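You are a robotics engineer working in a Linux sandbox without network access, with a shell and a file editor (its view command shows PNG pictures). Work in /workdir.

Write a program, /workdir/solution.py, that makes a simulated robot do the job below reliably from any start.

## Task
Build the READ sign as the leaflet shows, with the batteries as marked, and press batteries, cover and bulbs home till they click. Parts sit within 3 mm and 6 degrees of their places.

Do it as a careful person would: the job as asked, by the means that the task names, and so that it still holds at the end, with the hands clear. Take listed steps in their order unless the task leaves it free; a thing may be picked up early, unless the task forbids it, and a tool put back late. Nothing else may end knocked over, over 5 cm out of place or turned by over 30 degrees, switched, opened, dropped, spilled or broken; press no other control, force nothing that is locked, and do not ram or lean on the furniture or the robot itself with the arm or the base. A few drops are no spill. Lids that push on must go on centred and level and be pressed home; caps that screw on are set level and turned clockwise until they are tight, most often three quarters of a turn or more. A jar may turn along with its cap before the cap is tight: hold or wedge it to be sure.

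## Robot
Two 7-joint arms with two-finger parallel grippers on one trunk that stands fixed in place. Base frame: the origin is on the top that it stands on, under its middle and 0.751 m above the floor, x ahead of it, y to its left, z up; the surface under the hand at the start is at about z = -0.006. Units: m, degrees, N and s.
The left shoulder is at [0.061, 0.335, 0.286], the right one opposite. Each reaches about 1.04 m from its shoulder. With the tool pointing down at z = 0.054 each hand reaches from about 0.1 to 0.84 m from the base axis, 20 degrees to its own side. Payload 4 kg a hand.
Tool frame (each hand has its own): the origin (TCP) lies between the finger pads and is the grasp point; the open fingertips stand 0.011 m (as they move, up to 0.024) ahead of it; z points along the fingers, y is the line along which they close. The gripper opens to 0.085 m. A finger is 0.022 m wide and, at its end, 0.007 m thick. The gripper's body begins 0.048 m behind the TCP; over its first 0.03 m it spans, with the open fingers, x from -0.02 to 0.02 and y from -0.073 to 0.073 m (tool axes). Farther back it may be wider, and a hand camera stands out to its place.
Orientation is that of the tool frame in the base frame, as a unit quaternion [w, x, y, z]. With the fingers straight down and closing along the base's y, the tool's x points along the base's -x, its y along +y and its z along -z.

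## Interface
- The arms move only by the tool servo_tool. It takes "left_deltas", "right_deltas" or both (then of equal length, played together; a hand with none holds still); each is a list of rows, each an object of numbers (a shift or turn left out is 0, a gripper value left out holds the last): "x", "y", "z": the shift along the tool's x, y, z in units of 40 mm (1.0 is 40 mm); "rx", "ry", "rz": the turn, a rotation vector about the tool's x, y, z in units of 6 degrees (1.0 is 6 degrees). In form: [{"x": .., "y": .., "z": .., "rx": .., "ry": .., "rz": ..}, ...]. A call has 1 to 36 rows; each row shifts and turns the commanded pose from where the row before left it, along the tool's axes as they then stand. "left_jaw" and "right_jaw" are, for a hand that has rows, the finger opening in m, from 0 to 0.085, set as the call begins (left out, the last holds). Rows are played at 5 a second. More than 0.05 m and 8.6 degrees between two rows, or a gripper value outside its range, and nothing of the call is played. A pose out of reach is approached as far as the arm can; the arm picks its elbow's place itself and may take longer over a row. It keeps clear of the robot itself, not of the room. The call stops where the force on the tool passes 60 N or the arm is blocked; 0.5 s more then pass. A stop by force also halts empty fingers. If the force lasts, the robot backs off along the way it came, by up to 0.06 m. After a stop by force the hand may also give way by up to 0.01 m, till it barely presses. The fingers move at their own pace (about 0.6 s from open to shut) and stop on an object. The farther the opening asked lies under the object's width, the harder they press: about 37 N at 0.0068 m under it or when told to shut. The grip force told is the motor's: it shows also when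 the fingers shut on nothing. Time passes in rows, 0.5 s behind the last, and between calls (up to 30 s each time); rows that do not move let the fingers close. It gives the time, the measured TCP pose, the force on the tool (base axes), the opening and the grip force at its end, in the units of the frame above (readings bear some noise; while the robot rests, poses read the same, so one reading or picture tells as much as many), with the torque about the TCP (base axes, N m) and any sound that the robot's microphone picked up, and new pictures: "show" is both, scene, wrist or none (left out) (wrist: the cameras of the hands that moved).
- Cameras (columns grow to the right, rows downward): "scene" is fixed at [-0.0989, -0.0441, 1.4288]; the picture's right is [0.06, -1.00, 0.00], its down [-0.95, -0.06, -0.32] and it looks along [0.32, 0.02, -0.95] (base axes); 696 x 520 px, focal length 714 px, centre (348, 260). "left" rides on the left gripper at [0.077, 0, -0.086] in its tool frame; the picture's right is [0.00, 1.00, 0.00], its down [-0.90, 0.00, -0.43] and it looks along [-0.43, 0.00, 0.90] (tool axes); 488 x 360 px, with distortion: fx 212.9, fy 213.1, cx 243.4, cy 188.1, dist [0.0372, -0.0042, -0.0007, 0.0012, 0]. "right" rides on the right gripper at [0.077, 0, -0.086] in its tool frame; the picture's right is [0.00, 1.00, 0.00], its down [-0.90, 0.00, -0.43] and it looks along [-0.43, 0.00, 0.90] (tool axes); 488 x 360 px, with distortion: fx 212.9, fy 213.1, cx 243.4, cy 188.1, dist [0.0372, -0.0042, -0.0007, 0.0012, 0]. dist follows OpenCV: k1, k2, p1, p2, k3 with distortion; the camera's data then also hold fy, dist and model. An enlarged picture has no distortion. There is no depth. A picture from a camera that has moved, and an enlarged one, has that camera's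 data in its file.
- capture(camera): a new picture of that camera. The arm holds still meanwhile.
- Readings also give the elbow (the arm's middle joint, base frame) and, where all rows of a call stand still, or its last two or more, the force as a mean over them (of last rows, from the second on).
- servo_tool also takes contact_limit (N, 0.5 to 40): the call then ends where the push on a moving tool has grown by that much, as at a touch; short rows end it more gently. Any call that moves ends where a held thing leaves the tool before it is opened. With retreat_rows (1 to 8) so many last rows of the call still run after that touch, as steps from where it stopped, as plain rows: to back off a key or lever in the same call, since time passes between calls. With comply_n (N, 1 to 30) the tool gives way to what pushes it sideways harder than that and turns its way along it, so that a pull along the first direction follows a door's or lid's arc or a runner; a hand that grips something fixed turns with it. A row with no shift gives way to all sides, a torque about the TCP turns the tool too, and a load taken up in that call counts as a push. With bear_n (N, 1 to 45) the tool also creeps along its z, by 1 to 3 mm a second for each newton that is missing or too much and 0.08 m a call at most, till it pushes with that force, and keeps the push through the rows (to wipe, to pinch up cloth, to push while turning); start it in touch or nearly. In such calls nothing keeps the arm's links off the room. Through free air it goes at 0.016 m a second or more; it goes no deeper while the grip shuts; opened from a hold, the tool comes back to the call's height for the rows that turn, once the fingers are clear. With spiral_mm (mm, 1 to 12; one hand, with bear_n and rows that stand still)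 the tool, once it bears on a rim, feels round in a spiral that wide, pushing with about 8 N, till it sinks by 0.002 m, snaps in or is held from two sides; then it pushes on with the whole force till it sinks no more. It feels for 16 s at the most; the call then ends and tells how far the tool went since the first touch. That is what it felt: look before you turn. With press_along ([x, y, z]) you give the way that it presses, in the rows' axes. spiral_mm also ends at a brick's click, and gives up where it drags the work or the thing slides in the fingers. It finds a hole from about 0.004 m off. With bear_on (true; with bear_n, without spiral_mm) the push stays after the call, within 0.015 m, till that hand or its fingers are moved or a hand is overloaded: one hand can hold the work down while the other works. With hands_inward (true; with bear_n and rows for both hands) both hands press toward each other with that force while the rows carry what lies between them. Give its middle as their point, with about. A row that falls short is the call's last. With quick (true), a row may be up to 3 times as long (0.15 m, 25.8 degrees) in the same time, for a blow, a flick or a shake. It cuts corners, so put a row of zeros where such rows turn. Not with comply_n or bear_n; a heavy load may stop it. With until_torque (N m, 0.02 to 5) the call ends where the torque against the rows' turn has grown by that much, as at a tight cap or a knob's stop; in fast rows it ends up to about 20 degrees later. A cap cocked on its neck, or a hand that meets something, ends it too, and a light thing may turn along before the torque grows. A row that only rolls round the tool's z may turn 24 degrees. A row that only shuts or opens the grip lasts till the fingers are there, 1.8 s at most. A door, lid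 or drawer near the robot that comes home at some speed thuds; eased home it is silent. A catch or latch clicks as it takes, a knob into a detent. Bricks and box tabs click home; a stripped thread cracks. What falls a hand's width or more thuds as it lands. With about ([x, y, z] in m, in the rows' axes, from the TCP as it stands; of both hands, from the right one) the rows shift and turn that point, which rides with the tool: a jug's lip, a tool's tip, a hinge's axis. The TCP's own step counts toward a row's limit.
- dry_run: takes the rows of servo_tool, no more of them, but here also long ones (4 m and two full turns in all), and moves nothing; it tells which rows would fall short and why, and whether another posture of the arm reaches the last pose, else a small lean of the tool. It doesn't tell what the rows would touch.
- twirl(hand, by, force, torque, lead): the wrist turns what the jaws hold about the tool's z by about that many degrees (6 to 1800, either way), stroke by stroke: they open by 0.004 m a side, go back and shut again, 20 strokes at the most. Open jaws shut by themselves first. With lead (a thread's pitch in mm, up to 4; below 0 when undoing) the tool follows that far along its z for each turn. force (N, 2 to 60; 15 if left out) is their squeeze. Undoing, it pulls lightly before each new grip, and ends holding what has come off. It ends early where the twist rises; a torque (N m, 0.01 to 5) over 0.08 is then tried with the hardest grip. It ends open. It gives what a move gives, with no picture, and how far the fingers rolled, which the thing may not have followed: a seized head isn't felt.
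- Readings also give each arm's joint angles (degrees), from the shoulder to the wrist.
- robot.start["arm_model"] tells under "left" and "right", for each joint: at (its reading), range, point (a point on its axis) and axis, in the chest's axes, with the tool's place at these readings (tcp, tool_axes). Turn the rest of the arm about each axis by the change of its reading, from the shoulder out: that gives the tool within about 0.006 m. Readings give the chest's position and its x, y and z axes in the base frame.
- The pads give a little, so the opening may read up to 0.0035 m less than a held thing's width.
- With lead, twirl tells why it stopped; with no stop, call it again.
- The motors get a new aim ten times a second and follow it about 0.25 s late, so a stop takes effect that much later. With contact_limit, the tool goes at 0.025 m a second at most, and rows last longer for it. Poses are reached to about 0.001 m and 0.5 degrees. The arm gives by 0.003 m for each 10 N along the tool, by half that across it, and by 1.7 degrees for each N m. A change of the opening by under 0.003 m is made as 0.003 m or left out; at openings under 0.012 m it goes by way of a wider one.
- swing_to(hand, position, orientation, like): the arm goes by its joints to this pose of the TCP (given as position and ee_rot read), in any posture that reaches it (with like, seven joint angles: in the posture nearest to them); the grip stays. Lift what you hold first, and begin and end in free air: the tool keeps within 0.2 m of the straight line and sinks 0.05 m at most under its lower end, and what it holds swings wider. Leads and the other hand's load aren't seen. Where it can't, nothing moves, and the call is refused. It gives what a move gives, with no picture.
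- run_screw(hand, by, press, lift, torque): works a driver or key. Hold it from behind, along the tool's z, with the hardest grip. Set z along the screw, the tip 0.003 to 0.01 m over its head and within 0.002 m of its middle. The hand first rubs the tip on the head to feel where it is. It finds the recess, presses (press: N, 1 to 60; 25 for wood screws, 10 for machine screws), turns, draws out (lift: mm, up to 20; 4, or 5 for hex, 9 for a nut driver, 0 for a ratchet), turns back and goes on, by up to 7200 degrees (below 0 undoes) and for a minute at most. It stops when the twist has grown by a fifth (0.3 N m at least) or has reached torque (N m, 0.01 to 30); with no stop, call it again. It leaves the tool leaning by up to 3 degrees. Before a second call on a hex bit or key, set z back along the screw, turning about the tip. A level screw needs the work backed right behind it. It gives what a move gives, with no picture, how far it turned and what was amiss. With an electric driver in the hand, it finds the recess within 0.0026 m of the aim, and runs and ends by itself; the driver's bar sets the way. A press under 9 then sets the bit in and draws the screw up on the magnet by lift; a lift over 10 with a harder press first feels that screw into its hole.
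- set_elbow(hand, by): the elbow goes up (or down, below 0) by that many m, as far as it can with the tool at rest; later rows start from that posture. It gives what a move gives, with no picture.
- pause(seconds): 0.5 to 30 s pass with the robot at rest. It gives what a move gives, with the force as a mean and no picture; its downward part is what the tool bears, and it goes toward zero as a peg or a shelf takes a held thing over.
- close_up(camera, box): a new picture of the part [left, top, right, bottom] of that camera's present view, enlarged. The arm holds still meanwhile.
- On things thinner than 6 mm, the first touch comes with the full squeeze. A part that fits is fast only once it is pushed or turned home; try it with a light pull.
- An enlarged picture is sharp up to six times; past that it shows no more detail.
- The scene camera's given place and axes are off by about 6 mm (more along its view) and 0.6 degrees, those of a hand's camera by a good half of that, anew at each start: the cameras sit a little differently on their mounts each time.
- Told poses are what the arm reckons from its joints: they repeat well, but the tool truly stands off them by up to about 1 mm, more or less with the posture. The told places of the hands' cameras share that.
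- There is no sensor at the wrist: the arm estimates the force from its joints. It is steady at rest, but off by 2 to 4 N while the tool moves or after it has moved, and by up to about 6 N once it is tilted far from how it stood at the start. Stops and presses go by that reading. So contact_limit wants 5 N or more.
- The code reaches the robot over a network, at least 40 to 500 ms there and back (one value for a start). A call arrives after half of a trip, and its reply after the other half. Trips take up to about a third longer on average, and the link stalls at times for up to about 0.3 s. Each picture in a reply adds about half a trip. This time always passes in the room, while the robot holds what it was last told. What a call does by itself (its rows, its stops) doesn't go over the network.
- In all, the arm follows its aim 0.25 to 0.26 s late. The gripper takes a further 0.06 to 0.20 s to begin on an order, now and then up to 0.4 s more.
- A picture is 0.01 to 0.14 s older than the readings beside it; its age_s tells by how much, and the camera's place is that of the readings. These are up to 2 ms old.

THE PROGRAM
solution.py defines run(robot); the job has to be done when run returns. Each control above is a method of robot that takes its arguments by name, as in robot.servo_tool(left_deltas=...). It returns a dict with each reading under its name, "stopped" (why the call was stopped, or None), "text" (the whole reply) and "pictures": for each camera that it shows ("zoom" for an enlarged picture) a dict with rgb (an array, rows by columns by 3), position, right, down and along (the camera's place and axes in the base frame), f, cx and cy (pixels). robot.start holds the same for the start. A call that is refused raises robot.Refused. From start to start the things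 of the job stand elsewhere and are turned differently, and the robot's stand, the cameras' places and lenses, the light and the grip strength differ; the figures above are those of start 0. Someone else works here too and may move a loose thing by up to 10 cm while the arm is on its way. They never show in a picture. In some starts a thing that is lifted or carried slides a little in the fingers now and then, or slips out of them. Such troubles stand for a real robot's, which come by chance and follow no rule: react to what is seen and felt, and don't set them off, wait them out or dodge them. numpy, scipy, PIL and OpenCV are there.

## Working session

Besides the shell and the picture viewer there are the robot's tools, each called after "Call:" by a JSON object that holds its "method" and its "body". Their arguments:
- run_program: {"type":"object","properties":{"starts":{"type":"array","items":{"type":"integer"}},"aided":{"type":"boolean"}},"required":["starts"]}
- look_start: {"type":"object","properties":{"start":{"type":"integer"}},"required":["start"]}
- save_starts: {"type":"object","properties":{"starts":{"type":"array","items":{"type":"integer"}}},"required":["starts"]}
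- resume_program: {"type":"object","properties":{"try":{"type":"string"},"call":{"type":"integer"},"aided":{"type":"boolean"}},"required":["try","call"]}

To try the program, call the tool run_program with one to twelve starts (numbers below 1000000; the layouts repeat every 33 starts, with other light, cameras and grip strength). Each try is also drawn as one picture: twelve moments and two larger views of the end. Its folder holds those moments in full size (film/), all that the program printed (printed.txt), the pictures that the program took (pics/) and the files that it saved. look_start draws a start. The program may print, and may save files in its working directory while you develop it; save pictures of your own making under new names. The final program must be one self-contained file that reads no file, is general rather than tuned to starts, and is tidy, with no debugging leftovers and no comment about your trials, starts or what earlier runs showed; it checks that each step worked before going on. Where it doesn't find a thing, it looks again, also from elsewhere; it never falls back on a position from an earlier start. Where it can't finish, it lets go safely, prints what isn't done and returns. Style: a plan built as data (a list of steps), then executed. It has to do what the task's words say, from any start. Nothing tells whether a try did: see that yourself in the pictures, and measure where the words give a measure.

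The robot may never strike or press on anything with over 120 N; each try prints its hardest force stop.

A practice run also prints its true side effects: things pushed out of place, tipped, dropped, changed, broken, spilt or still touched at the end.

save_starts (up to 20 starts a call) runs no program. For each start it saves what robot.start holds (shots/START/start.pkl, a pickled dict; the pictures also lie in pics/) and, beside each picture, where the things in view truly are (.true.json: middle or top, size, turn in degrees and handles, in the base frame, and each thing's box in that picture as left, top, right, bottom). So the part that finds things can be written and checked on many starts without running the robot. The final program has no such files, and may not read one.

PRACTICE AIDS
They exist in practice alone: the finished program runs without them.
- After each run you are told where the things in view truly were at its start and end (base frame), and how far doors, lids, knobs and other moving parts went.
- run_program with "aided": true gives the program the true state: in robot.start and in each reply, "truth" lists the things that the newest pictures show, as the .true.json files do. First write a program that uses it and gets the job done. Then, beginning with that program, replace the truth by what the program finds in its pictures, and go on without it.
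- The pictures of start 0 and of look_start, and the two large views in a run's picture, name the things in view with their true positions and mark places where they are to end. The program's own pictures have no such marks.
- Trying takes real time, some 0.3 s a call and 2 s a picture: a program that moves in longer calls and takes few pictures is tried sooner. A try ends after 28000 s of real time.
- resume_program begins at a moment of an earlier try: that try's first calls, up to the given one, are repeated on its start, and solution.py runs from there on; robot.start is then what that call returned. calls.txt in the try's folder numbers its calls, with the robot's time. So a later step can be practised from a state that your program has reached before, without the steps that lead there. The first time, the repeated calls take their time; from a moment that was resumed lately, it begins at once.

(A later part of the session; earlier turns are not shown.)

```bash
cd /workdir && cat src/45_kit.py src/46_parts.py src/47_finding.py src/48_plan.py
```

```text
# ---------------------------------------------------------------- the kit and its workbench
# All in the sign's frame: origin on the mat under the middle of the sign's base,
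# x toward its back, y toward the first letter.

DECK = 0.028  # height of the base's top
TABLE = -0.007
MAT_LOW, MAT_HIGH = np.array([-0.095, -0.43]), np.array([0.205, 0.43])
SOCKETS = [np.array([-0.052, y, DECK]) for y in np.linspace(0.14, -0.14, 8)]
SLOTS = [np.array([0, y, DECK]) for y in np.linspace(0.12, -0.12, 4)]
CRADLES = [np.array([0.05, y, DECK]) for y in (0.032, -0.032)]
LABELS = [np.array([0.024, y, DECK + 0.0004]) for y in (0.033, -0.031)]
SLOT_HALF, LABEL_HALF = np.array([0.0094, 0.0324, 0]), np.array([0.0073, 0.0248, 0])
DECK_MARKS = ([Piece(circle(0.0091) + socket, "dark") for socket in SOCKETS]
              + [Piece.box(slot - SLOT_HALF, slot + SLOT_HALF, "dark") for slot in SLOTS]
              + [Piece.box(label - LABEL_HALF, label + LABEL_HALF, "dark") for label in LABELS])
DECK_CORNERS = combinations([-0.075, 0.075], [-0.17, 0.17], [DECK + 0.002]).T
DECK_WHITE = np.array([1, 1, 0.965])
WHITE_SPOTS = np.vstack([combinations([-0.068, -0.028], np.linspace(-0.15, 0.15, 16), [DECK]).T, *SLOTS])

SIGN_COLOURS = ([Piece(circle(0.009) + socket, "yellow") for socket in SOCKETS]
                + [Piece.box(label - LABEL_HALF, label + LABEL_HALF, "green") for label in LABELS])
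BASE = Solid.box([-0.075, -0.17, -0.01], [0.075, 0.17, DECK])
CRADLE_WALLS = [Solid.box([0.0398, low, 0.02], [0.0602, high, 0.039])
                for low, high in ((-0.0605, -0.047), (-0.017, 0.017), (0.047, 0.0605))]
SWITCH = Solid.box([0.043, -0.137, 0.02], [0.065, -0.101, 0.039])
SIGN_SOLIDS = [BASE, *CRADLE_WALLS, SWITCH]

FLOORS = [Solid.box([-0.6, -1, -0.1], [0.8, 1, TABLE]), Solid.box([*MAT_LOW, -0.05], [*MAT_HIGH, 0])]
BULB_RACK = Solid.box([-0.055, 0.206, -0.01], [0.065, 0.4, 0.012])
BATTERY_RESTS = [Solid.box([0.128, y - 0.003, -0.01], [0.15, y + 0.003, 0.011]) for y in (0.027, 0.063, 0.112, 0.148)]
LETTER_STANDS = [Solid.box([x - 0.013, y - 0.036, -0.01], [x + 0.013, y + 0.036, 0.008])
                 for x in (-0.02, 0.085) for y in (-0.245, -0.345)]
SHELF = [Solid.box([0.235, -0.468, 0.107], [0.6, 0.468, 0.215]),
         Solid.box([0.231, -0.468, -0.01], [0.6, -0.442, 0.2]), Solid.box([0.231, 0.442, -0.01], [0.6, 0.468, 0.2]),
         Solid.box([0, -0.35, 0], [0.2, 0.35, 0.32]).within(pose([0.24, 0, 0.21], turn(Y, 25)))]
SHIRT = Solid.box([-0.074, 0.48, -0.1], [0.105, 0.7, 0.092], 0.055)
SLEEVE = Solid.box([0.06, 0.48, -0.05], [0.155, 0.585, 0.03], 0.02)
FURNITURE = [*FLOORS, BULB_RACK, *BATTERY_RESTS, *LETTER_STANDS, *SHELF, SHIRT, SLEEVE]
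WORK_AREA = Solid.box([-0.36, -0.75, -0.01], [0.36, 0.7, 0.11])


# ---------------------------------------------------------------- the parts

@dataclass
class Pinch:
    """A place where a part can be held between the pads, in the part's frame."""
    centre: np.ndarray
    across: np.ndarray
    width: float
    cost: float = 0.0


@dataclass(eq=False)
class Kind:
    """A kind of part."""
    name: str
    pieces: list  # what it looks like
    solids: list  # what room it takes
    pinches: list
    spins: np.ndarray  # turns about its z that change nothing
    rests: list  # its axes in the ways it can lie, each with how unhandy that way is
    entry: float  # how deep it goes into its seat
    engaged: float  # this near to home, the seat guides it
    askew: float  # by this much it may seem turned in its seat
    clicks: bool

    def __post_init__(self):
        self.colours = list(dict.fromkeys(piece.colour for piece in self.pieces if piece.colour))
        self.points = np.vstack([piece.points for piece in self.pieces])
        self.radius = norm(self.points).max()
        self.is_round = len(self.spins) > 2
        balls = balls_in(self.points.min(0), self.points.max(0), 0.005)
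        self.balls = balls[clearances(balls, self.solids) < -0.004]

    def nearest_alike(self, frame, near):
        """Of the poses that look like this one, the one turned least from another."""
        if self.is_round:
            return pose(place_of(frame), shortest_turn(near[:3, 2], frame[:3, 2]) @ axes_of(near))
        return min(frame @ pose(axes=turn(Z, self.spins)), key=lambda alike: gap(alike, near)[1])


ALL_ROUND = np.arange(0, 360, 15.0)


def battery_kind():
    """Origin in its middle, z toward the plus pole."""
    return Kind("battery",
                [Piece.turned([(6.9, 23.55), (6.9, 10.8)], "red"), Piece.turned([(6.9, 10.8), (6.9, -24.95)], "green")],
                [Cylinder.box([-0.007, -0.007, -0.025], [0.007, 0.007, 0.025])],
                [Pinch(ORIGIN, Z, 0.05, 1.0)] + [Pinch(spot, Z, 0.05, 7.0) for spot in circle(0.004, 8)]
                + [Pinch(z * Z, turn(Z, spin) @ Y, 0.014, 60 * abs(z))
                   for z in (0, -0.016, 0.016) for spin in ALL_ROUND[:12]],
                ALL_ROUND, [(turn(Y, 90), 0)], entry=0.011, engaged=0.0082, askew=8, clicks=True)


def cover_kind():
    """Origin in its middle, y along it, open toward -z."""
    half = np.array([0.0145, 0.0645, 0.01])
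    inside = half - [0.003, 0.003, 0]

    def crease(size, a, b, faces):
        return Crease(size * (a + b - np.cross(a, b)), size * (a + b + np.cross(a, b)), faces)

    creases = ([crease(half, a, b, (a, b)) for a, b in itertools.combinations([X, Y, Z, -X, -Y, -Z], 2) if a @ b == 0]
               + [crease(inside, -Z, side, (-Z,)) for side in (X, Y, -X, -Y)])
    return Kind("cover", [replace(Piece.box(-half, half, "dark"), creases=creases)], [Solid.box(-half, half)],
                [Pinch(y * Y, across, 2 * half @ across, cost + 30 * abs(y))
                 for y in (0, -0.022, 0.022, -0.045, 0.045) for across, cost in ((X, 0), (Z, 1))],
                np.array([0, 180]), [(np.eye(3), 0), (turn(X, 90), 14), (turn(Y, 90), 28), (turn(Y, 180), 28)],
                entry=0.011, engaged=0.006, askew=7, clicks=True)


def bulb_kind(colour):
    """Origin in the middle of the globe, z away from the stem."""
    def over_the_stem(across):
        beyond_globe = 0.026 * across[2] + 0.007 * norm(across[:2]) - 0.012
        return Pinch(-across * beyond_globe / 2, across, 0.024 + beyond_globe, 12.0)

    return Kind(f"{colour} bulb",
                [Piece.turned([(0, 12.1), (3.5, 11.8), (8, 9.5), (11.2, 5), (12, 0), (11.2, -5), (8, -10)], colour),
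                 Piece.turned([(8, -10), (7.5, -13)], colour),
                 Piece.turned([(5.9, -13), (5.9, -24.5), (4.3, -26)], None)],
                [Solid(pose(), ORIGIN, 0.012), Cylinder.box([-0.007, -0.007, -0.026], [0.007, 0.007, 0])],
                [Pinch(ORIGIN, turn(Z, spin) @ turn(X, skew) @ Y, 0.024, (skew / 40) ** 2)
                 for skew in (0, -13, 13, -26, 26) for spin in ALL_ROUND[:12]]
                + [over_the_stem(turn(Y, 15) @ turn(X, skew) @ Z) for skew in range(-52, 53, 13)],
                ALL_ROUND, [(turn(Y, 75), 0), (np.eye(3), np.inf)],
                entry=0.012, engaged=0.007, askew=45, clicks=True)


def bar(left, right, bottom, top):
    return [(left, bottom), (right, bottom), (right, top), (left, top)]


def bowl(centre, outer, inner, count):
    """The right half of an oval ring, as so many convex strokes."""
    arcs = [(turn(Z, np.linspace(i, i + 1, 6) * 180 / count - 90) @ X)[:, :2] for i in range(count)]
    return [centre + np.vstack([arc * outer, arc[[0, -1]] * inner]) for arc in arcs]


def letter_kind(letter, colour, strokes, widest=None):
    """Origin in its middle, x to the right, y up, z out of its face; the back is bare wood.

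    Strokes are in mm from the middle of its foot; widest is a height where its flanks are parallel.
    """
    def in_frame(corners):
        return np.c_[np.array(corners) - [0, 47], np.zeros(len(corners))] / 1000

    face, top = 0.009 * Z, np.array([-0.001, 0.035, 0])
    flats = [in_frame(stroke) for stroke in [bar(-32, 32, 0, 14), *strokes]]
    body, foot, sole = np.vstack(flats[1:]), in_frame(bar(-32, 32, 1.2, 14)), in_frame([(-30.8, 0), (30.8, 0)])
    left, right = body[:, 0].min(), body[:, 0].max()
    spots = [top, *in_frame([(-22, 10), (22, 10)]), *(flat.mean(0) for flat in flats[1:])]
    pinches = [Pinch(spot, Z, 0.018, 30 * norm(spot - top)) for spot in spots] + [Pinch(-0.037 * Y, X, 0.064, 3)]
    if widest:
        pinches.append(Pinch(in_frame([(500 * (left + right), widest)])[0], X, right - left, 2))
    return Kind(f"letter {letter}",
                [Piece(np.vstack([foot + face, foot - face, sole + 0.87 * face, sole - 0.87 * face]), colour)]
                + [Piece(np.vstack([flat + face, flat - face]), colour) for flat in flats[1:]]
                + [Piece(flat - face, None, back_only=True) for flat in flats[1:]],
                [Solid.box(flat.min(0) - face, flat.max(0) + face) for flat in (flats[0], body)],
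                pinches, np.array([0]),
                [(turn(X, 90), 0), (np.eye(3), 14), (turn(X, 180), 14)]
                + [(turn(X, 90) @ turn(Z, roll), np.inf) for roll in (90, 180, 270)],
                entry=0.012, engaged=0.007, askew=5, clicks=False)


BATTERY, COVER = battery_kind(), cover_kind()
BULBS = {colour: bulb_kind(colour) for colour in ("pink", "yellow", "teal", "purple")}
LETTERS = {
    "R": letter_kind("R", "pink", [bar(-31, -14, 14, 94), bar(-14, 4, 78.7, 94), bar(-14, 4, 44, 59.3),
                                   *bowl((4, 69), 25, (8, 9.7), 4), [(-3.8, 44), (14.4, 47), (31, 14), (11.7, 14)]], 69),
    "E": letter_kind("E", "yellow", [bar(-29, -14, 14, 94), bar(-14, 26.8, 77, 94), bar(-14, 19, 46, 62),
                                     bar(-14, 26.8, 14, 31)], 85),
    "A": letter_kind("A", "teal", [[(-31, 14), (-14, 14), (6.2, 94), (-10, 94)],
                                   [(31, 14), (14, 14), (-6.2, 94), (10, 94)], bar(-11, 11, 28.8, 44.1)]),
    "D": letter_kind("D", "purple", [bar(-31, -14, 14, 94), bar(-14, -6, 77, 94), bar(-14, -6, 14, 31),
                                     *bowl((-6, 54), (37, 40), (20.3, 23.3), 6)], 54)}


# ---------------------------------------------------------------- finding parts in pictures

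def area_under(image, stencil):
    return image[stencil].sum()


def areas_under(image, stencil):
    """The same, coarsely, with the stencil's middle on each fourth pixel of the image."""
    image, stencil = (cv2.resize(np.float32(full), None, fx=0.25, fy=0.25, interpolation=cv2.INTER_AREA)
                      for full in (image, stencil))
    return 16 * cv2.filter2D(image, -1, stencil, borderType=cv2.BORDER_CONSTANT)


class Patch:
    """The surroundings of a place in one view, small, to try a part's silhouette against."""
    SIZE = 192
    FRINGE = np.ones((33, 33), np.uint8)

    def __init__(self, view, kind, centre, screens):
        self.view, self.kind, self.centre, eye = view, kind, centre, place_of(view.camera)
        camera = pose(eye, shortest_turn(view.camera[:3, 2], centre - eye) @ axes_of(view.camera))
        self.from_base = inverse(camera)
        half = 1.15 * kind.radius + 0.012
        self.focus = (self.SIZE - 1) / 2 / half * norm(centre - eye)
        across = np.linspace(-half, half, self.SIZE)
        points = apply(camera, np.stack(np.broadcast_arrays(across, across[:, None], norm(centre - eye)), -1))
        self.pixels = np.float32(view.project(points))
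        coarse = points[2::4, 2::4] - eye
        coarse *= np.minimum(1, (centre[2] + 0.004 - eye[2]) / np.minimum(coarse[..., 2:], -1e-6)).clip(0.5)
        clear = in_sight(eye, eye + coarse, screens + view.screens, 0)
        self.seen = np.uint8(view.shows(self.pixels) & clear.repeat(4, 0).repeat(4, 1))
        self.share_seen = self.seen[np.hypot(across, across[:, None]) < kind.radius].mean()
        self.masks = [self.seen * cv2.remap(view.mask(colour), self.pixels, None, cv2.INTER_LINEAR)
                      for colour in kind.colours]
        self.coloured = np.sum(self.masks, 0)

    def flat(self, local):
        """Columns and rows of points in the patch's own camera frame."""
        return self.focus * local[:, :2] / local[:, 2:] + (self.SIZE - 1) / 2

    def painted(self, frame, number):
        """The part's silhouette, filled with a number for each piece."""
        seen_at, canvas = self.from_base @ frame, np.zeros_like(self.seen)
        for piece in far_to_near(self.kind.pieces, seen_at):
            paint(canvas, self.flat(piece.points @ seen_at[:3, :3].T + seen_at[:3, 3]), number(piece))
        return canvas

    def overlap(self, frame, area=area_under):
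        """The areas that the silhouette and the colours near it have in common, and in all."""
        canvas = self.painted(frame, lambda piece: [None, *self.kind.colours].index(piece.colour))
        fringe = (cv2.dilate(canvas, self.FRINGE) > 0) & (canvas == 0)
        return np.array([sum(area(mask, canvas == i + 1) for i, mask in enumerate(self.masks)),
                         area(self.seen, canvas > 0) + area(self.coloured, fringe)])

    def bare_wood(self, frame):
        """Where the part's bare back should show: the area that looks like wood, less the area that doesn't."""
        back = self.painted(frame, lambda piece: int(piece.back_only)) * self.seen
        return np.sum(back * (2 * likeness(self.view.colours_at(self.pixels), "wood") - 1))


def match(patches, frame):
    """How well a pose explains the patches, from 0 to 1."""
    common, total = sum(patch.overlap(frame) for patch in patches)
    return common / (total + 60)


def best_places(patches, places, orientations):
    """For each orientation, the pose at the place where it matches best; and roughly its match."""
    cells = [np.int32(patch.flat(apply(patch.from_base, places)) / 4 + 0.625).clip(0, patch.SIZE // 4 - 1).T
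             for patch in patches]
    for axes in orientations:
        common, total = sum(patch.overlap(pose(patch.centre, axes), areas_under)[:, rows, columns]
                            for patch, (columns, rows) in zip(patches, cells))
        scores = common / (total + 0.1 * total.max() + 60)
        yield pose(places[scores.argmax()], axes), scores.max()


def climb(patches, frame, steps):
    """The best matching pose nearby, by ever smaller trial steps; and its match."""
    kind, best = patches[0].kind, match(patches, frame)
    moves = np.diag([kind.radius] * 3 + [80] * 3)[:5 if kind.is_round else 6]
    for step, tried in [(steps[-1] / 2, moves[:3])] + [(step, moves) for step in steps]:
        for _ in range(6):
            before = best
            for move in np.vstack([tried, -tried]):
                trial = nudged(frame, step * move)
                if (score := match(patches, trial)) > best:
                    frame, best = trial, score
            if best < before + 0.002:
                break
    return frame, best


def distinct(kind, found, count, angle):
    """The best of a list of (pose, match) that are turned this far from each other."""
    chosen = []
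    for frame, score in sorted(found, key=lambda pair: -pair[1]):
        if all(gap(kind.nearest_alike(frame, other), other)[1] > angle for other, _ in chosen):
            chosen.append((frame, score))
            if len(chosen) == count:
                break
    return chosen


def search_poses(patches, centre, orientations):
    """Well matching poses near a place, starting from these orientations; each with its match."""
    kind = patches[0].kind
    starts = distinct(kind, [(frame, match(patches, frame)) for frame in pose(centre, orientations)], 8, 35)
    rough = distinct(kind, [climb(patches, frame, (0.2, 0.1)) for frame, _ in starts], 4, 15)
    return [climb(patches, frame, (0.05, 0.025)) for frame, _ in rough]


def resting_orientations(kind):
    return np.vstack([turn(Z, ALL_ROUND) @ axes for axes, _ in kind.rests])


def all_orientations(kind):
    spins = turn(Z, np.arange(0, 360 / len(kind.spins), 24))
    return (shortest_turn(Z, sphere(1, 110)[1:])[:, None] @ spins).reshape(-1, 3, 3)


def blob_rays(view, kind, known):
    """Directions in which a view shows a kind's colours, other than on the known (pieces, pose)."""
    mask = np.uint8(sum(view.mask(colour) for colour in kind.colours) > 0.5)
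    taken = np.zeros_like(mask)
    for pieces, frame in known:
        for piece in pieces:
            local = apply(inverse(view.camera) @ frame, piece.points)
            if piece.colour in kind.colours and local[:, 2].min() > 0.02:
                paint(taken, view.pixels(local), 1)
    mask[cv2.dilate(taken, view.kernel(0.003)) > 0] = 0
    mask = cv2.morphologyEx(mask, cv2.MORPH_OPEN, view.kernel(0.006))
    _, _, stats, middles = cv2.connectedComponentsWithStats(mask)
    large = stats[1:, cv2.CC_STAT_AREA] > view.kernel(0.3 * kind.radius).size
    return view.rays(middles[1:][large])


def crossings(views, kind, known):
    """Places where two views agree on a blob of a kind's colours, the surest first."""
    rays = [(place_of(view.camera), ray) for view in views for ray in blob_rays(view, kind, known)]
    found = []
    for (eye, ray), (other_eye, other_ray) in itertools.combinations(rays, 2):
        if norm(eye - other_eye) > 0.03 and angle_between(ray, other_ray) > 8:
            reach = np.linalg.lstsq(np.c_[ray, -other_ray], other_eye - eye, rcond=None)[0]
            a, b = eye + reach[0] * ray, other_eye + reach[1] * other_ray
            if reach.min() > 0.08 and norm(a - b) < 0.3 * kind.radius:
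                found.append((norm(a - b), (a + b) / 2))
    return [place for _, place in sorted(found, key=lambda crossing: crossing[0])]


@dataclass
class Fit:
    """A thing's exact pose, with the numbers of its outline's points that lie on an edge and that should."""
    pose: np.ndarray
    hits: np.ndarray
    wanted: np.ndarray

    @property
    def share(self):
        return self.hits.sum() / max(self.wanted.sum(), 20)

    @property
    def support(self):
        return self.hits.sum() - 0.6 * self.wanted.sum()


CAMERA_SPREAD = [0.0004] * 3  # how far a camera may be from its told place
SLIDE_SPREAD = [0.003, 0.003, 1]


def part_spread(kind):
    return [0.005, 0.005, 0.005, 10, 10, 1e-6 if kind.is_round else 10]


def fit_part(views, kind, frame, screens, reaches=(0.004, 0.0025, 0.0015, 0.001)):
    """A part's pose from its outline in two or more views."""
    from_base = inverse(np.array([view.camera for view in views]))
    change, hits, wanted = fit_outlines(
        [(view, kind.pieces, screens + view.screens) for view in views],
        lambda x: shifted(from_base @ nudged(frame, x), x[6:].reshape(-1, 3)),
        np.array(part_spread(kind) + CAMERA_SPREAD * len(views)), reaches)
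    return Fit(nudged(frame, change), hits, wanted)


def fit_held(close, wide, kind, tool, expected, sign, screens):
    """Fits of a held part and of the sign, from a close and a wide view of each station; the holding hand's first."""
    pads, count = tool @ pose(0.015 * Z), len(close)
    skew = 3 if kind.is_round else 0.3
    spread = np.r_[0.003, 0.0001, 0.003, skew, 6, skew, SLIDE_SPREAD, 0.001,
                   [0.0001] * 3, CAMERA_SPREAD * (count - 1)]
    from_base = inverse(np.array([view.camera for view in close + wide]))
    patches = [Patch(view, kind, place_of(expected), screens) for view in close]
    results = []
    for start in (expected, climb(patches, expected, (0.1, 0.05, 0.025))[0]):
        held = inverse(pads) @ start
        own = [solid.within(start).grown(0.001) for solid in kind.solids]

        def seen_at(x):
            frames = np.repeat([nudged(pads, x) @ held, shifted(slid(sign, x[6:]), x[9] * Z)], count, 0)
            return shifted(from_base @ frames, np.tile(x[10:].reshape(count, 3), (2, 1)))

        change, hits, wanted = fit_outlines(
            [(view, kind.pieces, screens + view.screens) for view in close]
            + [(view, DECK_MARKS, screens + own + view.screens) for view in wide],
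            seen_at, spread, (0.005, 0.003, 0.002, 0.0012, 0.0008))
        results.append((Fit(nudged(pads, change) @ held, hits[:count], wanted[:count]),
                        Fit(slid(sign, change[6:]), hits[count:], wanted[count:])))
    as_expected, after_sliding = results
    return after_sliding if after_sliding[0].support > as_expected[0].support + 8 else as_expected


# ---------------------------------------------------------------- the plan

@dataclass(eq=False)
class Seat:
    """Where a part of this kind belongs, in the sign's frame."""
    kind: Kind
    pose: np.ndarray


def battery_seats():
    """The labels have both plus poles toward the last letter."""
    return [Seat(BATTERY, pose(cradle + 0.007 * Z, turn(X, 90))) for cradle in CRADLES]


def letter_seats(letters):
    return [Seat(LETTERS[letter], pose(slot + 0.035 * Z, turn(Z, -90) @ turn(X, 90)))
            for letter, slot in zip("READ", SLOTS) if letter in letters]


def bulb_seats(*colours):
    return [Seat(BULBS[colour], pose(socket + 0.014 * Z))
            for colour, socket in zip(np.repeat(list(BULBS), 2), SOCKETS) if colour in colours]


# The leaflet's steps; within a step the order is free.
PLAN = [battery_seats(),
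        [Seat(COVER, pose([0.05, 0, DECK + 0.01]))],
        letter_seats("RE"),
        letter_seats("AD"),
        bulb_seats("pink", "yellow"),
        bulb_seats("teal", "purple")]
```

```bash
cd /workdir && cat src/50_rig.py src/60_sign.py
```

```text
# ---------------------------------------------------------------- moving and looking

SWIVELS = np.array([0.0, -18, 18, -36, 36, -55, 55])
SIGHT_LINE = turn(Y, -8) @ Z  # in the tool frame; the fingers are not in its way
PARKED = {"left": pose([0.27, 0.56, 0.3], turn(Z, -30) @ DOWN),
          "right": pose([0.27, -0.56, 0.3], turn(Z, 30) @ DOWN)}
MARGINS = (0.018, 0.01, 0.005)
NO_LOAD = np.zeros((0, 4))
SIDEWAYS_GIVE = 0.0005  # how far an arm gives for each newton


class Setback(Exception):
    """A step did not work out this time."""


class Roadmap:
    """Ways between two postures of an arm, by stops beside the straight line and farther off."""
    START, GOAL = 0, 1
    DETOURS = combinations([0, -0.055, -0.12, 0.07], [0], [0, 0.035, 0.075, 0.12, 0.19]).T
    SCATTER = np.random.default_rng(0).normal([0, -8, 0, -15, 0, 5, 0], [30, 15, 10, 18, 25, 25, 25], (5, 40, 7))

    def __init__(self, arm, start, goal, body, solids, margin):
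        self.arm, self.body, self.solids, self.margin = arm, body, solids, margin
        direct = np.linspace(start, goal, 5)
        tools = arm.forward(direct)[2]
        line = pose(np.linspace(*place_of(tools[[0, -1]]), len(direct)), axes_of(tools))
        stops, reached = arm.follow(np.repeat(direct[:, None], len(self.DETOURS), 1),
                                    shifted(line[:, None], self.DETOURS), 8)
        stops = np.vstack([direct[1:-1], stops[reached], *(direct[:, None] + self.SCATTER)])
        stops = stops[(arm.slack(stops).min(1) > 3) & (self.room(stops)[0] > margin)]
        self.stops = np.vstack([start, goal, stops])
        self.tools = arm.forward(self.stops)[2]
        places = place_of(self.tools)
        self.lengths = (20 + np.abs(self.stops - self.stops[:, None]).max(-1)
                        + norm((places - places[:, None]) * [60, 60, 400]))
        self.passed = set()

    def room(self, joints):
        points, _, tools = self.arm.forward(joints)
        return np.minimum(clearance(moved_balls(tools, self.body), self.solids + self.arm.foot(), 0.04),
                          clearance(self.arm.link_balls(points), self.solids, 0.04)), place_of(tools)

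    def passable(self, a, b):
        """Whether the robot takes a leg as it is and keeps the margin there.

        The margin widens in the middle of a long leg and narrows toward the two ends of the way.
        """
        if (a, b) not in self.passed:
            first, last = self.stops[[a, b]]
            room, track = self.room(np.linspace(first, last, int(np.abs(last - first).max() / 2) + 8))
            gone, left = norm(track - track[0]), norm(track - track[-1])
            needed = self.margin * (1 + ramp(np.minimum(gone, left), 0.02, 0.2))
            if a == self.START:
                needed = np.minimum(needed, room[0] - 0.002 + 0.15 * gone)
            if b == self.GOAL:
                needed = np.minimum(needed, max(room[-1] - 0.002, 0.002) + 0.15 * left)
            bulge = norm(track[:, None] - np.linspace(track[0], track[-1], 20)).min(1).max()
            sag = track[[0, -1], 2].min() - track[:, 2].min()
            if np.any(room < needed) or bulge > 0.17 or sag > 0.04:
                self.block(a, b)
                return False
            self.passed.add((a, b))
        return True

    def block(self, a, b):
        """Rule a leg out, and trust its two stops a little less."""
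        self.lengths[a, b] = np.inf
        self.lengths[:, [a, b]] += 6

    def next_stop(self, here):
        """The next stop on a short clear way to the goal; None if no such way turns up."""
        for _ in range(400 * self.passable(self.GOAL, self.GOAL)):
            _, onward = dijkstra(self.lengths.T, indices=self.GOAL, return_predecessors=True)
            way = [here]
            while onward[way[-1]] >= 0:
                way.append(onward[way[-1]])
            if way[-1] != self.GOAL:
                break
            if all(self.passable(a, b) for a, b in zip(way, way[1:])):
                return way[1]
        return None


class Rig:
    """The robot's controls, in terms of poses in the base frame."""

    def __init__(self, robot):
        self.robot, self.state = robot, robot.start
        chest = pose(self.state["chest position"], rotation(rotation_vector(np.array(self.state["chest axes"]).T)))
        self.arms = {hand: Arm(self.state["arm_model"][hand], chest) for hand in HANDS}
        self.aim = {hand: self.tool(hand) for hand in HANDS}
        self.lens = {hand: self.state["pictures"][hand] for hand in HANDS}
        self.mount = {hand: inverse(self.tool(hand)) @ self.told_camera(self.lens[hand]) for hand in HANDS}
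        self.mount_error = {hand: pose() for hand in HANDS}
        self.tint = {hand: np.ones(3) for hand in HANDS}
        self.load = {hand: NO_LOAD for hand in HANDS}
        self.trail = {hand: [] for hand in HANDS}  # the poses and postures that it has swung from
        self.clicks = 0

    def take_in(self, reply):
        self.state = reply
        self.clicks += any(sound in str(reply.get("heard")) for sound in ("snap", "click"))

    def tool(self, hand):
        axes = Rotation.from_quat(self.state[f"{hand}_ee_rot"], scalar_first=True).as_matrix()
        return pose(self.state[f"{hand}_position"], axes)

    def joints(self, hand):
        return np.array(self.state[f"{hand}_joint angles"])

    def jaw(self, hand):
        return self.state[f"{hand}_width"]

    def force(self, hand):
        return np.array(self.state[f"{hand}_ft_force"])

    def body(self, hand):
        return np.vstack([hand_balls(self.jaw(hand)), self.load[hand]])

    def gripper(self, hand):
        return [solid.within(self.tool(hand)) for solid in gripper_solids(self.jaw(hand))]

    def limb(self, hand):
        return self.arms[hand].solids(self.joints(hand)) + self.gripper(hand)

    def stand(self):
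        return CAMERA_MAST + self.arms["left"].foot() + self.arms["right"].foot()

    def berth(self):
        return [solid.grown(0.0065) for solid in CAMERA_MAST] + self.arms["left"].berth() + self.arms["right"].berth()

    # Short, straight moves.

    def servo(self, hand, rows, jaw=None, **options):
        if jaw is not None:
            options[f"{hand}_jaw"] = float(np.clip(jaw, 0, WIDEST_JAW))
        try:
            self.take_in(self.robot.servo_tool(**{f"{hand}_deltas": rows}, **options))
        except self.robot.Refused as refusal:
            raise Setback(f"a move was refused: {refusal}") from refusal
        if self.state["stopped"] or "bear_n" in options:
            self.aim[hand] = self.tool(hand)

    def glide(self, hand, target, step=0.02, **options):
        """Go straight to a pose; tells whether nothing stopped the hand."""
        change = inverse(self.aim[hand]) @ target
        shift, twist = place_of(change), rotation_vector(axes_of(change))
        count = int(np.clip(np.ceil(max(norm(shift) / step, norm(twist) / 5)), 1, 36))
        rows = [dict(zip(("x", "y", "z", "rx", "ry", "rz"),
                         np.r_[shift @ rotation(twist * i / count) / 0.04 / count, twist / 6 / count].tolist()))
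                for i in range(count)]
        self.servo(hand, rows, **options)
        distance, angle = gap(self.tool(hand), target)
        arrived = not self.state["stopped"] and distance < 0.004 and angle < 3
        self.aim[hand] = target if arrived else self.tool(hand)
        return arrived

    def hold(self, hand, rows=1, jaw=None):
        self.servo(hand, [{"x": 0.0}] * rows, jaw)

    def bear(self, hand, force, rows, shift=ORIGIN, **options):
        """Push straight down, however the hand leans, and meanwhile go by a shift."""
        axes = axes_of(self.aim[hand])
        row = dict(zip("xyz", (shift @ axes / 0.04 / rows).tolist()))
        self.servo(hand, [row] * rows, bear_n=force, press_along=(-Z @ axes).tolist(), **options)

    def press_home(self, hand, forces):
        """Push with one force after the other till something clicks, and ease the sideways push in between."""
        clicks, idle = self.clicks, self.force(hand)
        for force in forces:
            if self.clicks == clicks:
                self.bear(hand, force, 6, SIDEWAYS_GIVE * np.clip(self.force(hand) - idle, -8, 8) * [1, 1, 0])

    # Long moves, by the joints.

    def best_postures(self, hand, targets, solids, near=None):
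        """For each target the best joint angles and their cost, which is infinite out of reach."""
        arm = self.arms[hand]
        joints, reached = arm.postures(targets, SWIVELS)
        slack = arm.slack(joints) / [15, 10, 15, 3, 15, 6, 10]
        room = clearance(arm.link_balls(arm.forward(joints)[0]),
                         solids + CAMERA_MAST + [BEHIND_MAST] + self.arms[OTHER[hand]].foot())
        cost = ((SWIVELS / 45) ** 2 + np.sum(ramp(slack, 3, 1) ** 2, -1) + ramp(room, 0.06, 0.02)
                + 2 * ramp(joints[..., 3], 100, 20) ** 2 + 4 * ramp(np.abs(joints[..., 0]), 90, 150))
        if near is not None:
            cost += np.abs(joints - near).max(-1) / 150
        cost[~reached | (slack.min(-1) < 1) | (room < 0.02) | (joints[..., 3] < 20)] = np.inf
        return joints[np.arange(len(targets)), cost.argmin(1)], cost.min(1)

    def swing(self, hand, target, joints):
        origin = self.tool(hand), self.joints(hand)
        self.take_in(self.robot.swing_to(
            hand=hand, position=place_of(target).tolist(), like=joints.tolist(),
            orientation=Rotation.from_matrix(axes_of(target)).as_quat(scalar_first=True).tolist()))
        self.trail[hand].append(origin)
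        arrived = not self.state["stopped"] and gap(self.tool(hand), target)[0] < 0.006
        self.aim[hand] = target if arrived else self.tool(hand)
        if not arrived:
            raise Setback(f"the {hand} arm stopped on its way: {self.state['stopped']}")

    def travel(self, hand, target, joints, solids, margins=MARGINS):
        """Go round everything to a pose, with the first of the margins that leaves a way; tells whether one did."""
        other = OTHER[hand]
        around = (solids + CAMERA_MAST + self.arms[other].foot()
                  + [solid.grown(0.012) for solid in self.limb(other)])
        refusals = 0
        for margin in margins:
            roadmap = Roadmap(self.arms[hand], self.joints(hand), joints, self.body(hand), around, margin)
            here = roadmap.START
            while (stop := roadmap.next_stop(here)) is not None:
                try:
                    self.swing(hand, target if stop == roadmap.GOAL else roadmap.tools[stop], roadmap.stops[stop])
                    here = stop
                except self.robot.Refused:
                    roadmap.block(here, stop)
                    refusals += 1
                if here == roadmap.GOAL or refusals == 5:
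                    return here == roadmap.GOAL
        return False

    def reach(self, hand, target, solids):
        """Go round everything to a pose, in the best posture; tells whether there was a way."""
        joints, cost = self.best_postures(hand, target[None], solids, self.joints(hand))
        return np.isfinite(cost[0]) and self.travel(hand, target, joints[0], solids)

    def go(self, hand, target, solids):
        if not self.reach(hand, target, solids):
            raise Setback(f"no clear way for the {hand} arm")

    def withdraw(self, hand, solids):
        """Back out of close quarters, along the straight line that has most room."""
        tool = self.aim[hand]
        ways = unit(np.vstack([Z, Z - tool[:3, 2], -tool[:3, 2], Z + circle(0.5, 8)]))
        lines = shifted(tool, ways[:, None] * np.arange(0, 0.101, 0.005)[:, None])
        room = clearance(moved_balls(lines, self.body(hand)), solids + self.stand() + self.limb(OTHER[hand]), 0.02)
        shrinking = np.maximum.accumulate(np.maximum.accumulate(room, 1) - room, 1)
        merit = room - 10 * shrinking - 0.05 * norm(place_of(lines) - place_of(tool))
        merit[3:] -= 0.004
        target = lines[np.unravel_index(merit.argmax(), merit.shape)]
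        if gap(tool, target)[0] > 0.001:
            self.glide(hand, target, 0.008, contact_limit=30)

    def park(self, hand, solids):
        """Go out of the way; out of a tight corner, back as the hand came."""
        if gap(self.tool(hand), PARKED[hand])[0] > 0.01:
            for tool, joints in self.trail[hand][:-9:-1]:
                if self.reach(hand, PARKED[hand], solids):
                    return
                self.travel(hand, tool, joints, solids)
            self.go(hand, PARKED[hand], solids)

    # The hands' cameras.

    @staticmethod
    def told_camera(picture):
        axes = np.array([picture["right"], picture["down"], picture["along"]]).T
        return pose(picture["position"], rotation(rotation_vector(axes)))

    def eye(self, hand):
        return place_of(self.tool(hand) @ self.mount[hand])

    def lens_pixels(self, hand, tools, points):
        local = apply(inverse(tools @ self.mount[hand] @ self.mount_error[hand]), points)
        lens = self.lens[hand]
        return lens["f"] * local[..., :2] / np.maximum(local[..., 2:], 1e-3) + [lens["cx"], lens["cy"]]

    def picture(self, hand, points):
        """An enlarged picture that takes in the points."""
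        whole = np.array(self.lens[hand]["rgb"].shape[1::-1])
        pixels = self.lens_pixels(hand, self.tool(hand), points).clip(0, whole)
        half = whole / 2 * np.clip((np.ptp(pixels, axis=0) / whole).max(), 1 / 6, 0.98)
        middle = np.clip((pixels.min(0) + pixels.max(0)) / 2, half, whole - half)
        shot = self.robot.close_up(camera=hand, box=np.r_[middle - half, middle + half].tolist())["pictures"]["zoom"]
        return View(hand, np.float32(shot["rgb"] / 255 / self.tint[hand]), shot["f"],
                    np.array([shot["cx"], shot["cy"]]) - 0.5, self.told_camera(shot) @ self.mount_error[hand],
                    self.gripper(hand) + self.limb(OTHER[hand]) + self.stand())

    def in_frame(self, hand, tools, points):
        """Which points would show in the upper part of the picture, where the fingers hide nothing."""
        height, width = self.lens[hand]["rgb"].shape[:2]
        pixels = self.lens_pixels(hand, tools, points)
        return np.all((pixels > 0) & (pixels < [width, 0.58 * height]), -1)

    def viewpoints(self, hand, points, eyes, cost, solids):
        """Tool poses and postures that put the camera at one of the eyes, the best first."""
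        rolls = turn(SIGHT_LINE, np.arange(0, 360, 30))
        axes = shortest_turn(DOWN @ SIGHT_LINE, points.mean(0) - eyes)[:, None] @ DOWN @ rolls
        tools = pose(eyes[:, None] - axes @ place_of(self.mount[hand]), axes).reshape(-1, 4, 4)
        cost = np.repeat(cost, len(rolls)) + 6 * (1 - self.in_frame(hand, tools, points).mean(1))
        order = np.argsort(cost, kind="stable")
        for batch in np.split(order, range(360, len(order), 360)):
            batch = batch[clearance(moved_balls(tools[batch], self.body(hand)), solids + self.stand(), 0.04) > 0.032]
            if len(batch):
                joints, strain = self.best_postures(hand, tools[batch], solids, self.joints(hand))
                total = cost[batch] + strain
                for i in np.argsort(total)[:min(9, np.isfinite(total).sum()):4]:
                    yield tools[batch[i]], joints[i]

    def look_from(self, hand, points, eyes, cost, solids):
        """Bring the camera to the best of the eyes that it can get to, facing the points; tells whether it did."""
        other = OTHER[hand]
        is_busy = len(self.load[other]) > 0
        for tool, joints in itertools.islice(self.viewpoints(hand, points, eyes, cost,
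                                                             solids + is_busy * self.limb(other)), 9):
            if self.travel(hand, tool, joints, solids, MARGINS[:1]):
                return True
            if not is_busy:
                self.park(other, solids)
            if self.travel(hand, tool, joints, solids, MARGINS[is_busy:2]):
                return True
        return False

    def look(self, hand, points, toward, distance, solids, unlike=()):
        """Bring the camera to see the points from about this direction and distance, and from none of those."""
        eyes = eyes_round(points.mean(0), [distance, 1.35 * distance])
        offsets = eyes - points.mean(0)
        seen = in_sight(eyes[:, None], points, solids + self.stand()).mean(1)
        cost = (angle_between(offsets, toward) / 15) ** 2 + 5 * (norm(offsets) / distance - 1) + 8 * (1 - seen)
        for direction in unlike:
            cost += 25 * ramp(angle_between(offsets, direction), 45, 10) ** 2
        return self.look_from(hand, points, eyes, cost, solids)


def eyes_round(point, distances):
    """Places on domes over a point."""
    directions = [turn(Z, np.arange(count) * 360 / count) @ turn(Y, lean) @ Z
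                  for lean, count in ((0, 1), (13, 6), (26, 12), (39, 16), (52, 20), (65, 24))]
    return point + np.vstack([distance * np.vstack(directions) for distance in distances])


# ---------------------------------------------------------------- finding the sign

UNKNOWN_BENCH = [Solid.box([-1, -1, -0.1], [1, 1, 0.13]), Solid.box([0.44, -1, 0], [1, 1, 0.22])]


def spot_sign(view, level=0.0):
    """The sign's rough pose, by matching its top to the picture laid flat; and how well it matches."""
    cell = 0.002
    xs, ys = np.arange(0.0, 0.56, cell), np.arange(-0.55, 0.45, cell)
    pixels = view.project(np.stack(np.broadcast_arrays(xs[:, None], ys, level + DECK), -1))
    flat = view.colours_at(pixels)[..., 2].copy()
    flat[~view.shows(pixels)] = np.median(flat)
    matches = []
    for yaw in np.arange(-20, 21, 1.0):
        template = np.full((121, 201), 0.5, np.float32)
        for points, shade in [(DECK_CORNERS, 1)] + [(mark.points, 0.4) for mark in DECK_MARKS]:
            corners = (points @ turn(Z, yaw).T)[:, 1::-1] / cell + [100, 60]
            cv2.fillConvexPoly(template, cv2.convexHull(np.int32(np.round(corners))), shade)
        _, match, _, (column, row) = cv2.minMaxLoc(cv2.matchTemplate(flat, template, cv2.TM_CCOEFF_NORMED))
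        matches.append((pose([xs[row + 60], ys[column + 100], level], turn(Z, yaw)), match))
    return max(matches, key=lambda found: found[1])


def align_to_sign(view, sign, spread, reaches):
    """The sign's pose as this view has it, and the matching share of its marks."""
    change, hits, wanted = fit_outlines(
        [(view, DECK_MARKS, view.screens)],
        lambda x: [inverse(view.camera) @ nudged(sign, x)], np.repeat(spread, 3), reaches)
    return nudged(sign, change), hits[0] / max(wanted[0], 20)


def sign_in(view):
    """The sign's pose as this view has it, with nothing known before; None if it isn't there."""
    sign, match = spot_sign(view)
    if match < 0.45:
        return None
    sign, _ = align_to_sign(view, sign, [0.02, 0.5], (0.008, 0.006, 0.004))
    sign, share = align_to_sign(view, sign, [0.02, 2], (0.003, 0.002, 0.001))
    return sign if share > 0.7 else None


def find_sign(rig):
    """Look over the bench from above, from one place after another."""
    for hand in HANDS:
        tool = rig.tool(hand)
        rig.glide(hand, shifted(tool, [min(0, 0.39 - tool[0, 3]), 0, max(0, 0.3 - tool[2, 3])]))
    rig.park("right", UNKNOWN_BENCH)
    for y in (-0.05, 0.12, -0.2):
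        area = combinations([0.12, 0.42], [y - 0.33, y + 0.33], [0.0]).T
        rig.look("left", area.mean(0, keepdims=True) + 0.14 * Z, Z, 0.28, UNKNOWN_BENCH)
        sign = sign_in(rig.picture("left", area))
        if sign is not None:
            return pose(place_of(sign), turn(Z, heading(sign[:3, 0])))
    raise Setback("the sign's base is not to be seen")


def calibration_views(rig, hand, sign, solids):
    """Views of the sign from several sides, each with the edges of its marks."""
    side = np.sign(rig.arms[hand].shoulder[1])
    corners, found = apply(sign, DECK_CORNERS), []
    for x, y in ((0, 0), (-0.55, 0.1), (0, -0.6), (0.45, 0), (0, 0.7), (-0.3, 0.3), (0.3, -0.3), (-0.3, -0.3)):
        if not rig.look(hand, corners, np.array([x, y * side, 1]), 0.27, solids):
            continue
        view = rig.picture(hand, apply(sign, DECK_CORNERS * [1.15, 1.08, 1]))
        seen = sign_in(view)
        if seen is not None:
            found.append((view, view.edges(DECK_MARKS, inverse(view.camera) @ seen, 0.001, view.screens)[0]))
        if len(found) == 5:
            return found
    raise Setback(f"the {hand} camera cannot make out the sign's marks")


def tint_of(views, sign):
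    """A camera's colour cast, by the white top of the sign."""
    colours = np.vstack([view.colours_at(view.project(apply(sign, WHITE_SPOTS))[None])[0] for view in views])
    brightest = colours.max(1)
    colours = colours[brightest <= max(0.97, np.percentile(brightest, 8))]
    return np.median(colours / colours[:, 1:2].clip(0.01), 0) / DECK_WHITE


def solve_mounts(found, sign):
    """The sign's pose and each camera's error on its mount that best explain the views."""
    spread = np.r_[[0.02] * 3, 3, ([0.004, 0.004, 0.008] + [0.5] * 3) * 2, [0.0004] * 3 * len(found)]

    def unpack(scaled):
        x = scaled * spread
        errors = {"left": nudged(pose(), x[4:10]), "right": nudged(pose(), x[10:16])}
        return nudged(sign, np.r_[x[:3], 0, 0, x[3]]), errors, x[16:].reshape(-1, 3)

    def misses(scaled):
        frame, errors, arm_errors = unpack(scaled)
        return np.concatenate([scaled] + [
            view.misses(edges, inverse(view.camera @ errors[view.hand]) @ shifted(frame, arm_error))
            for (view, edges), arm_error in zip(found, arm_errors)])

    return unpack(least_squares(misses, np.zeros(len(spread)), loss="soft_l1").x)[:2]
```

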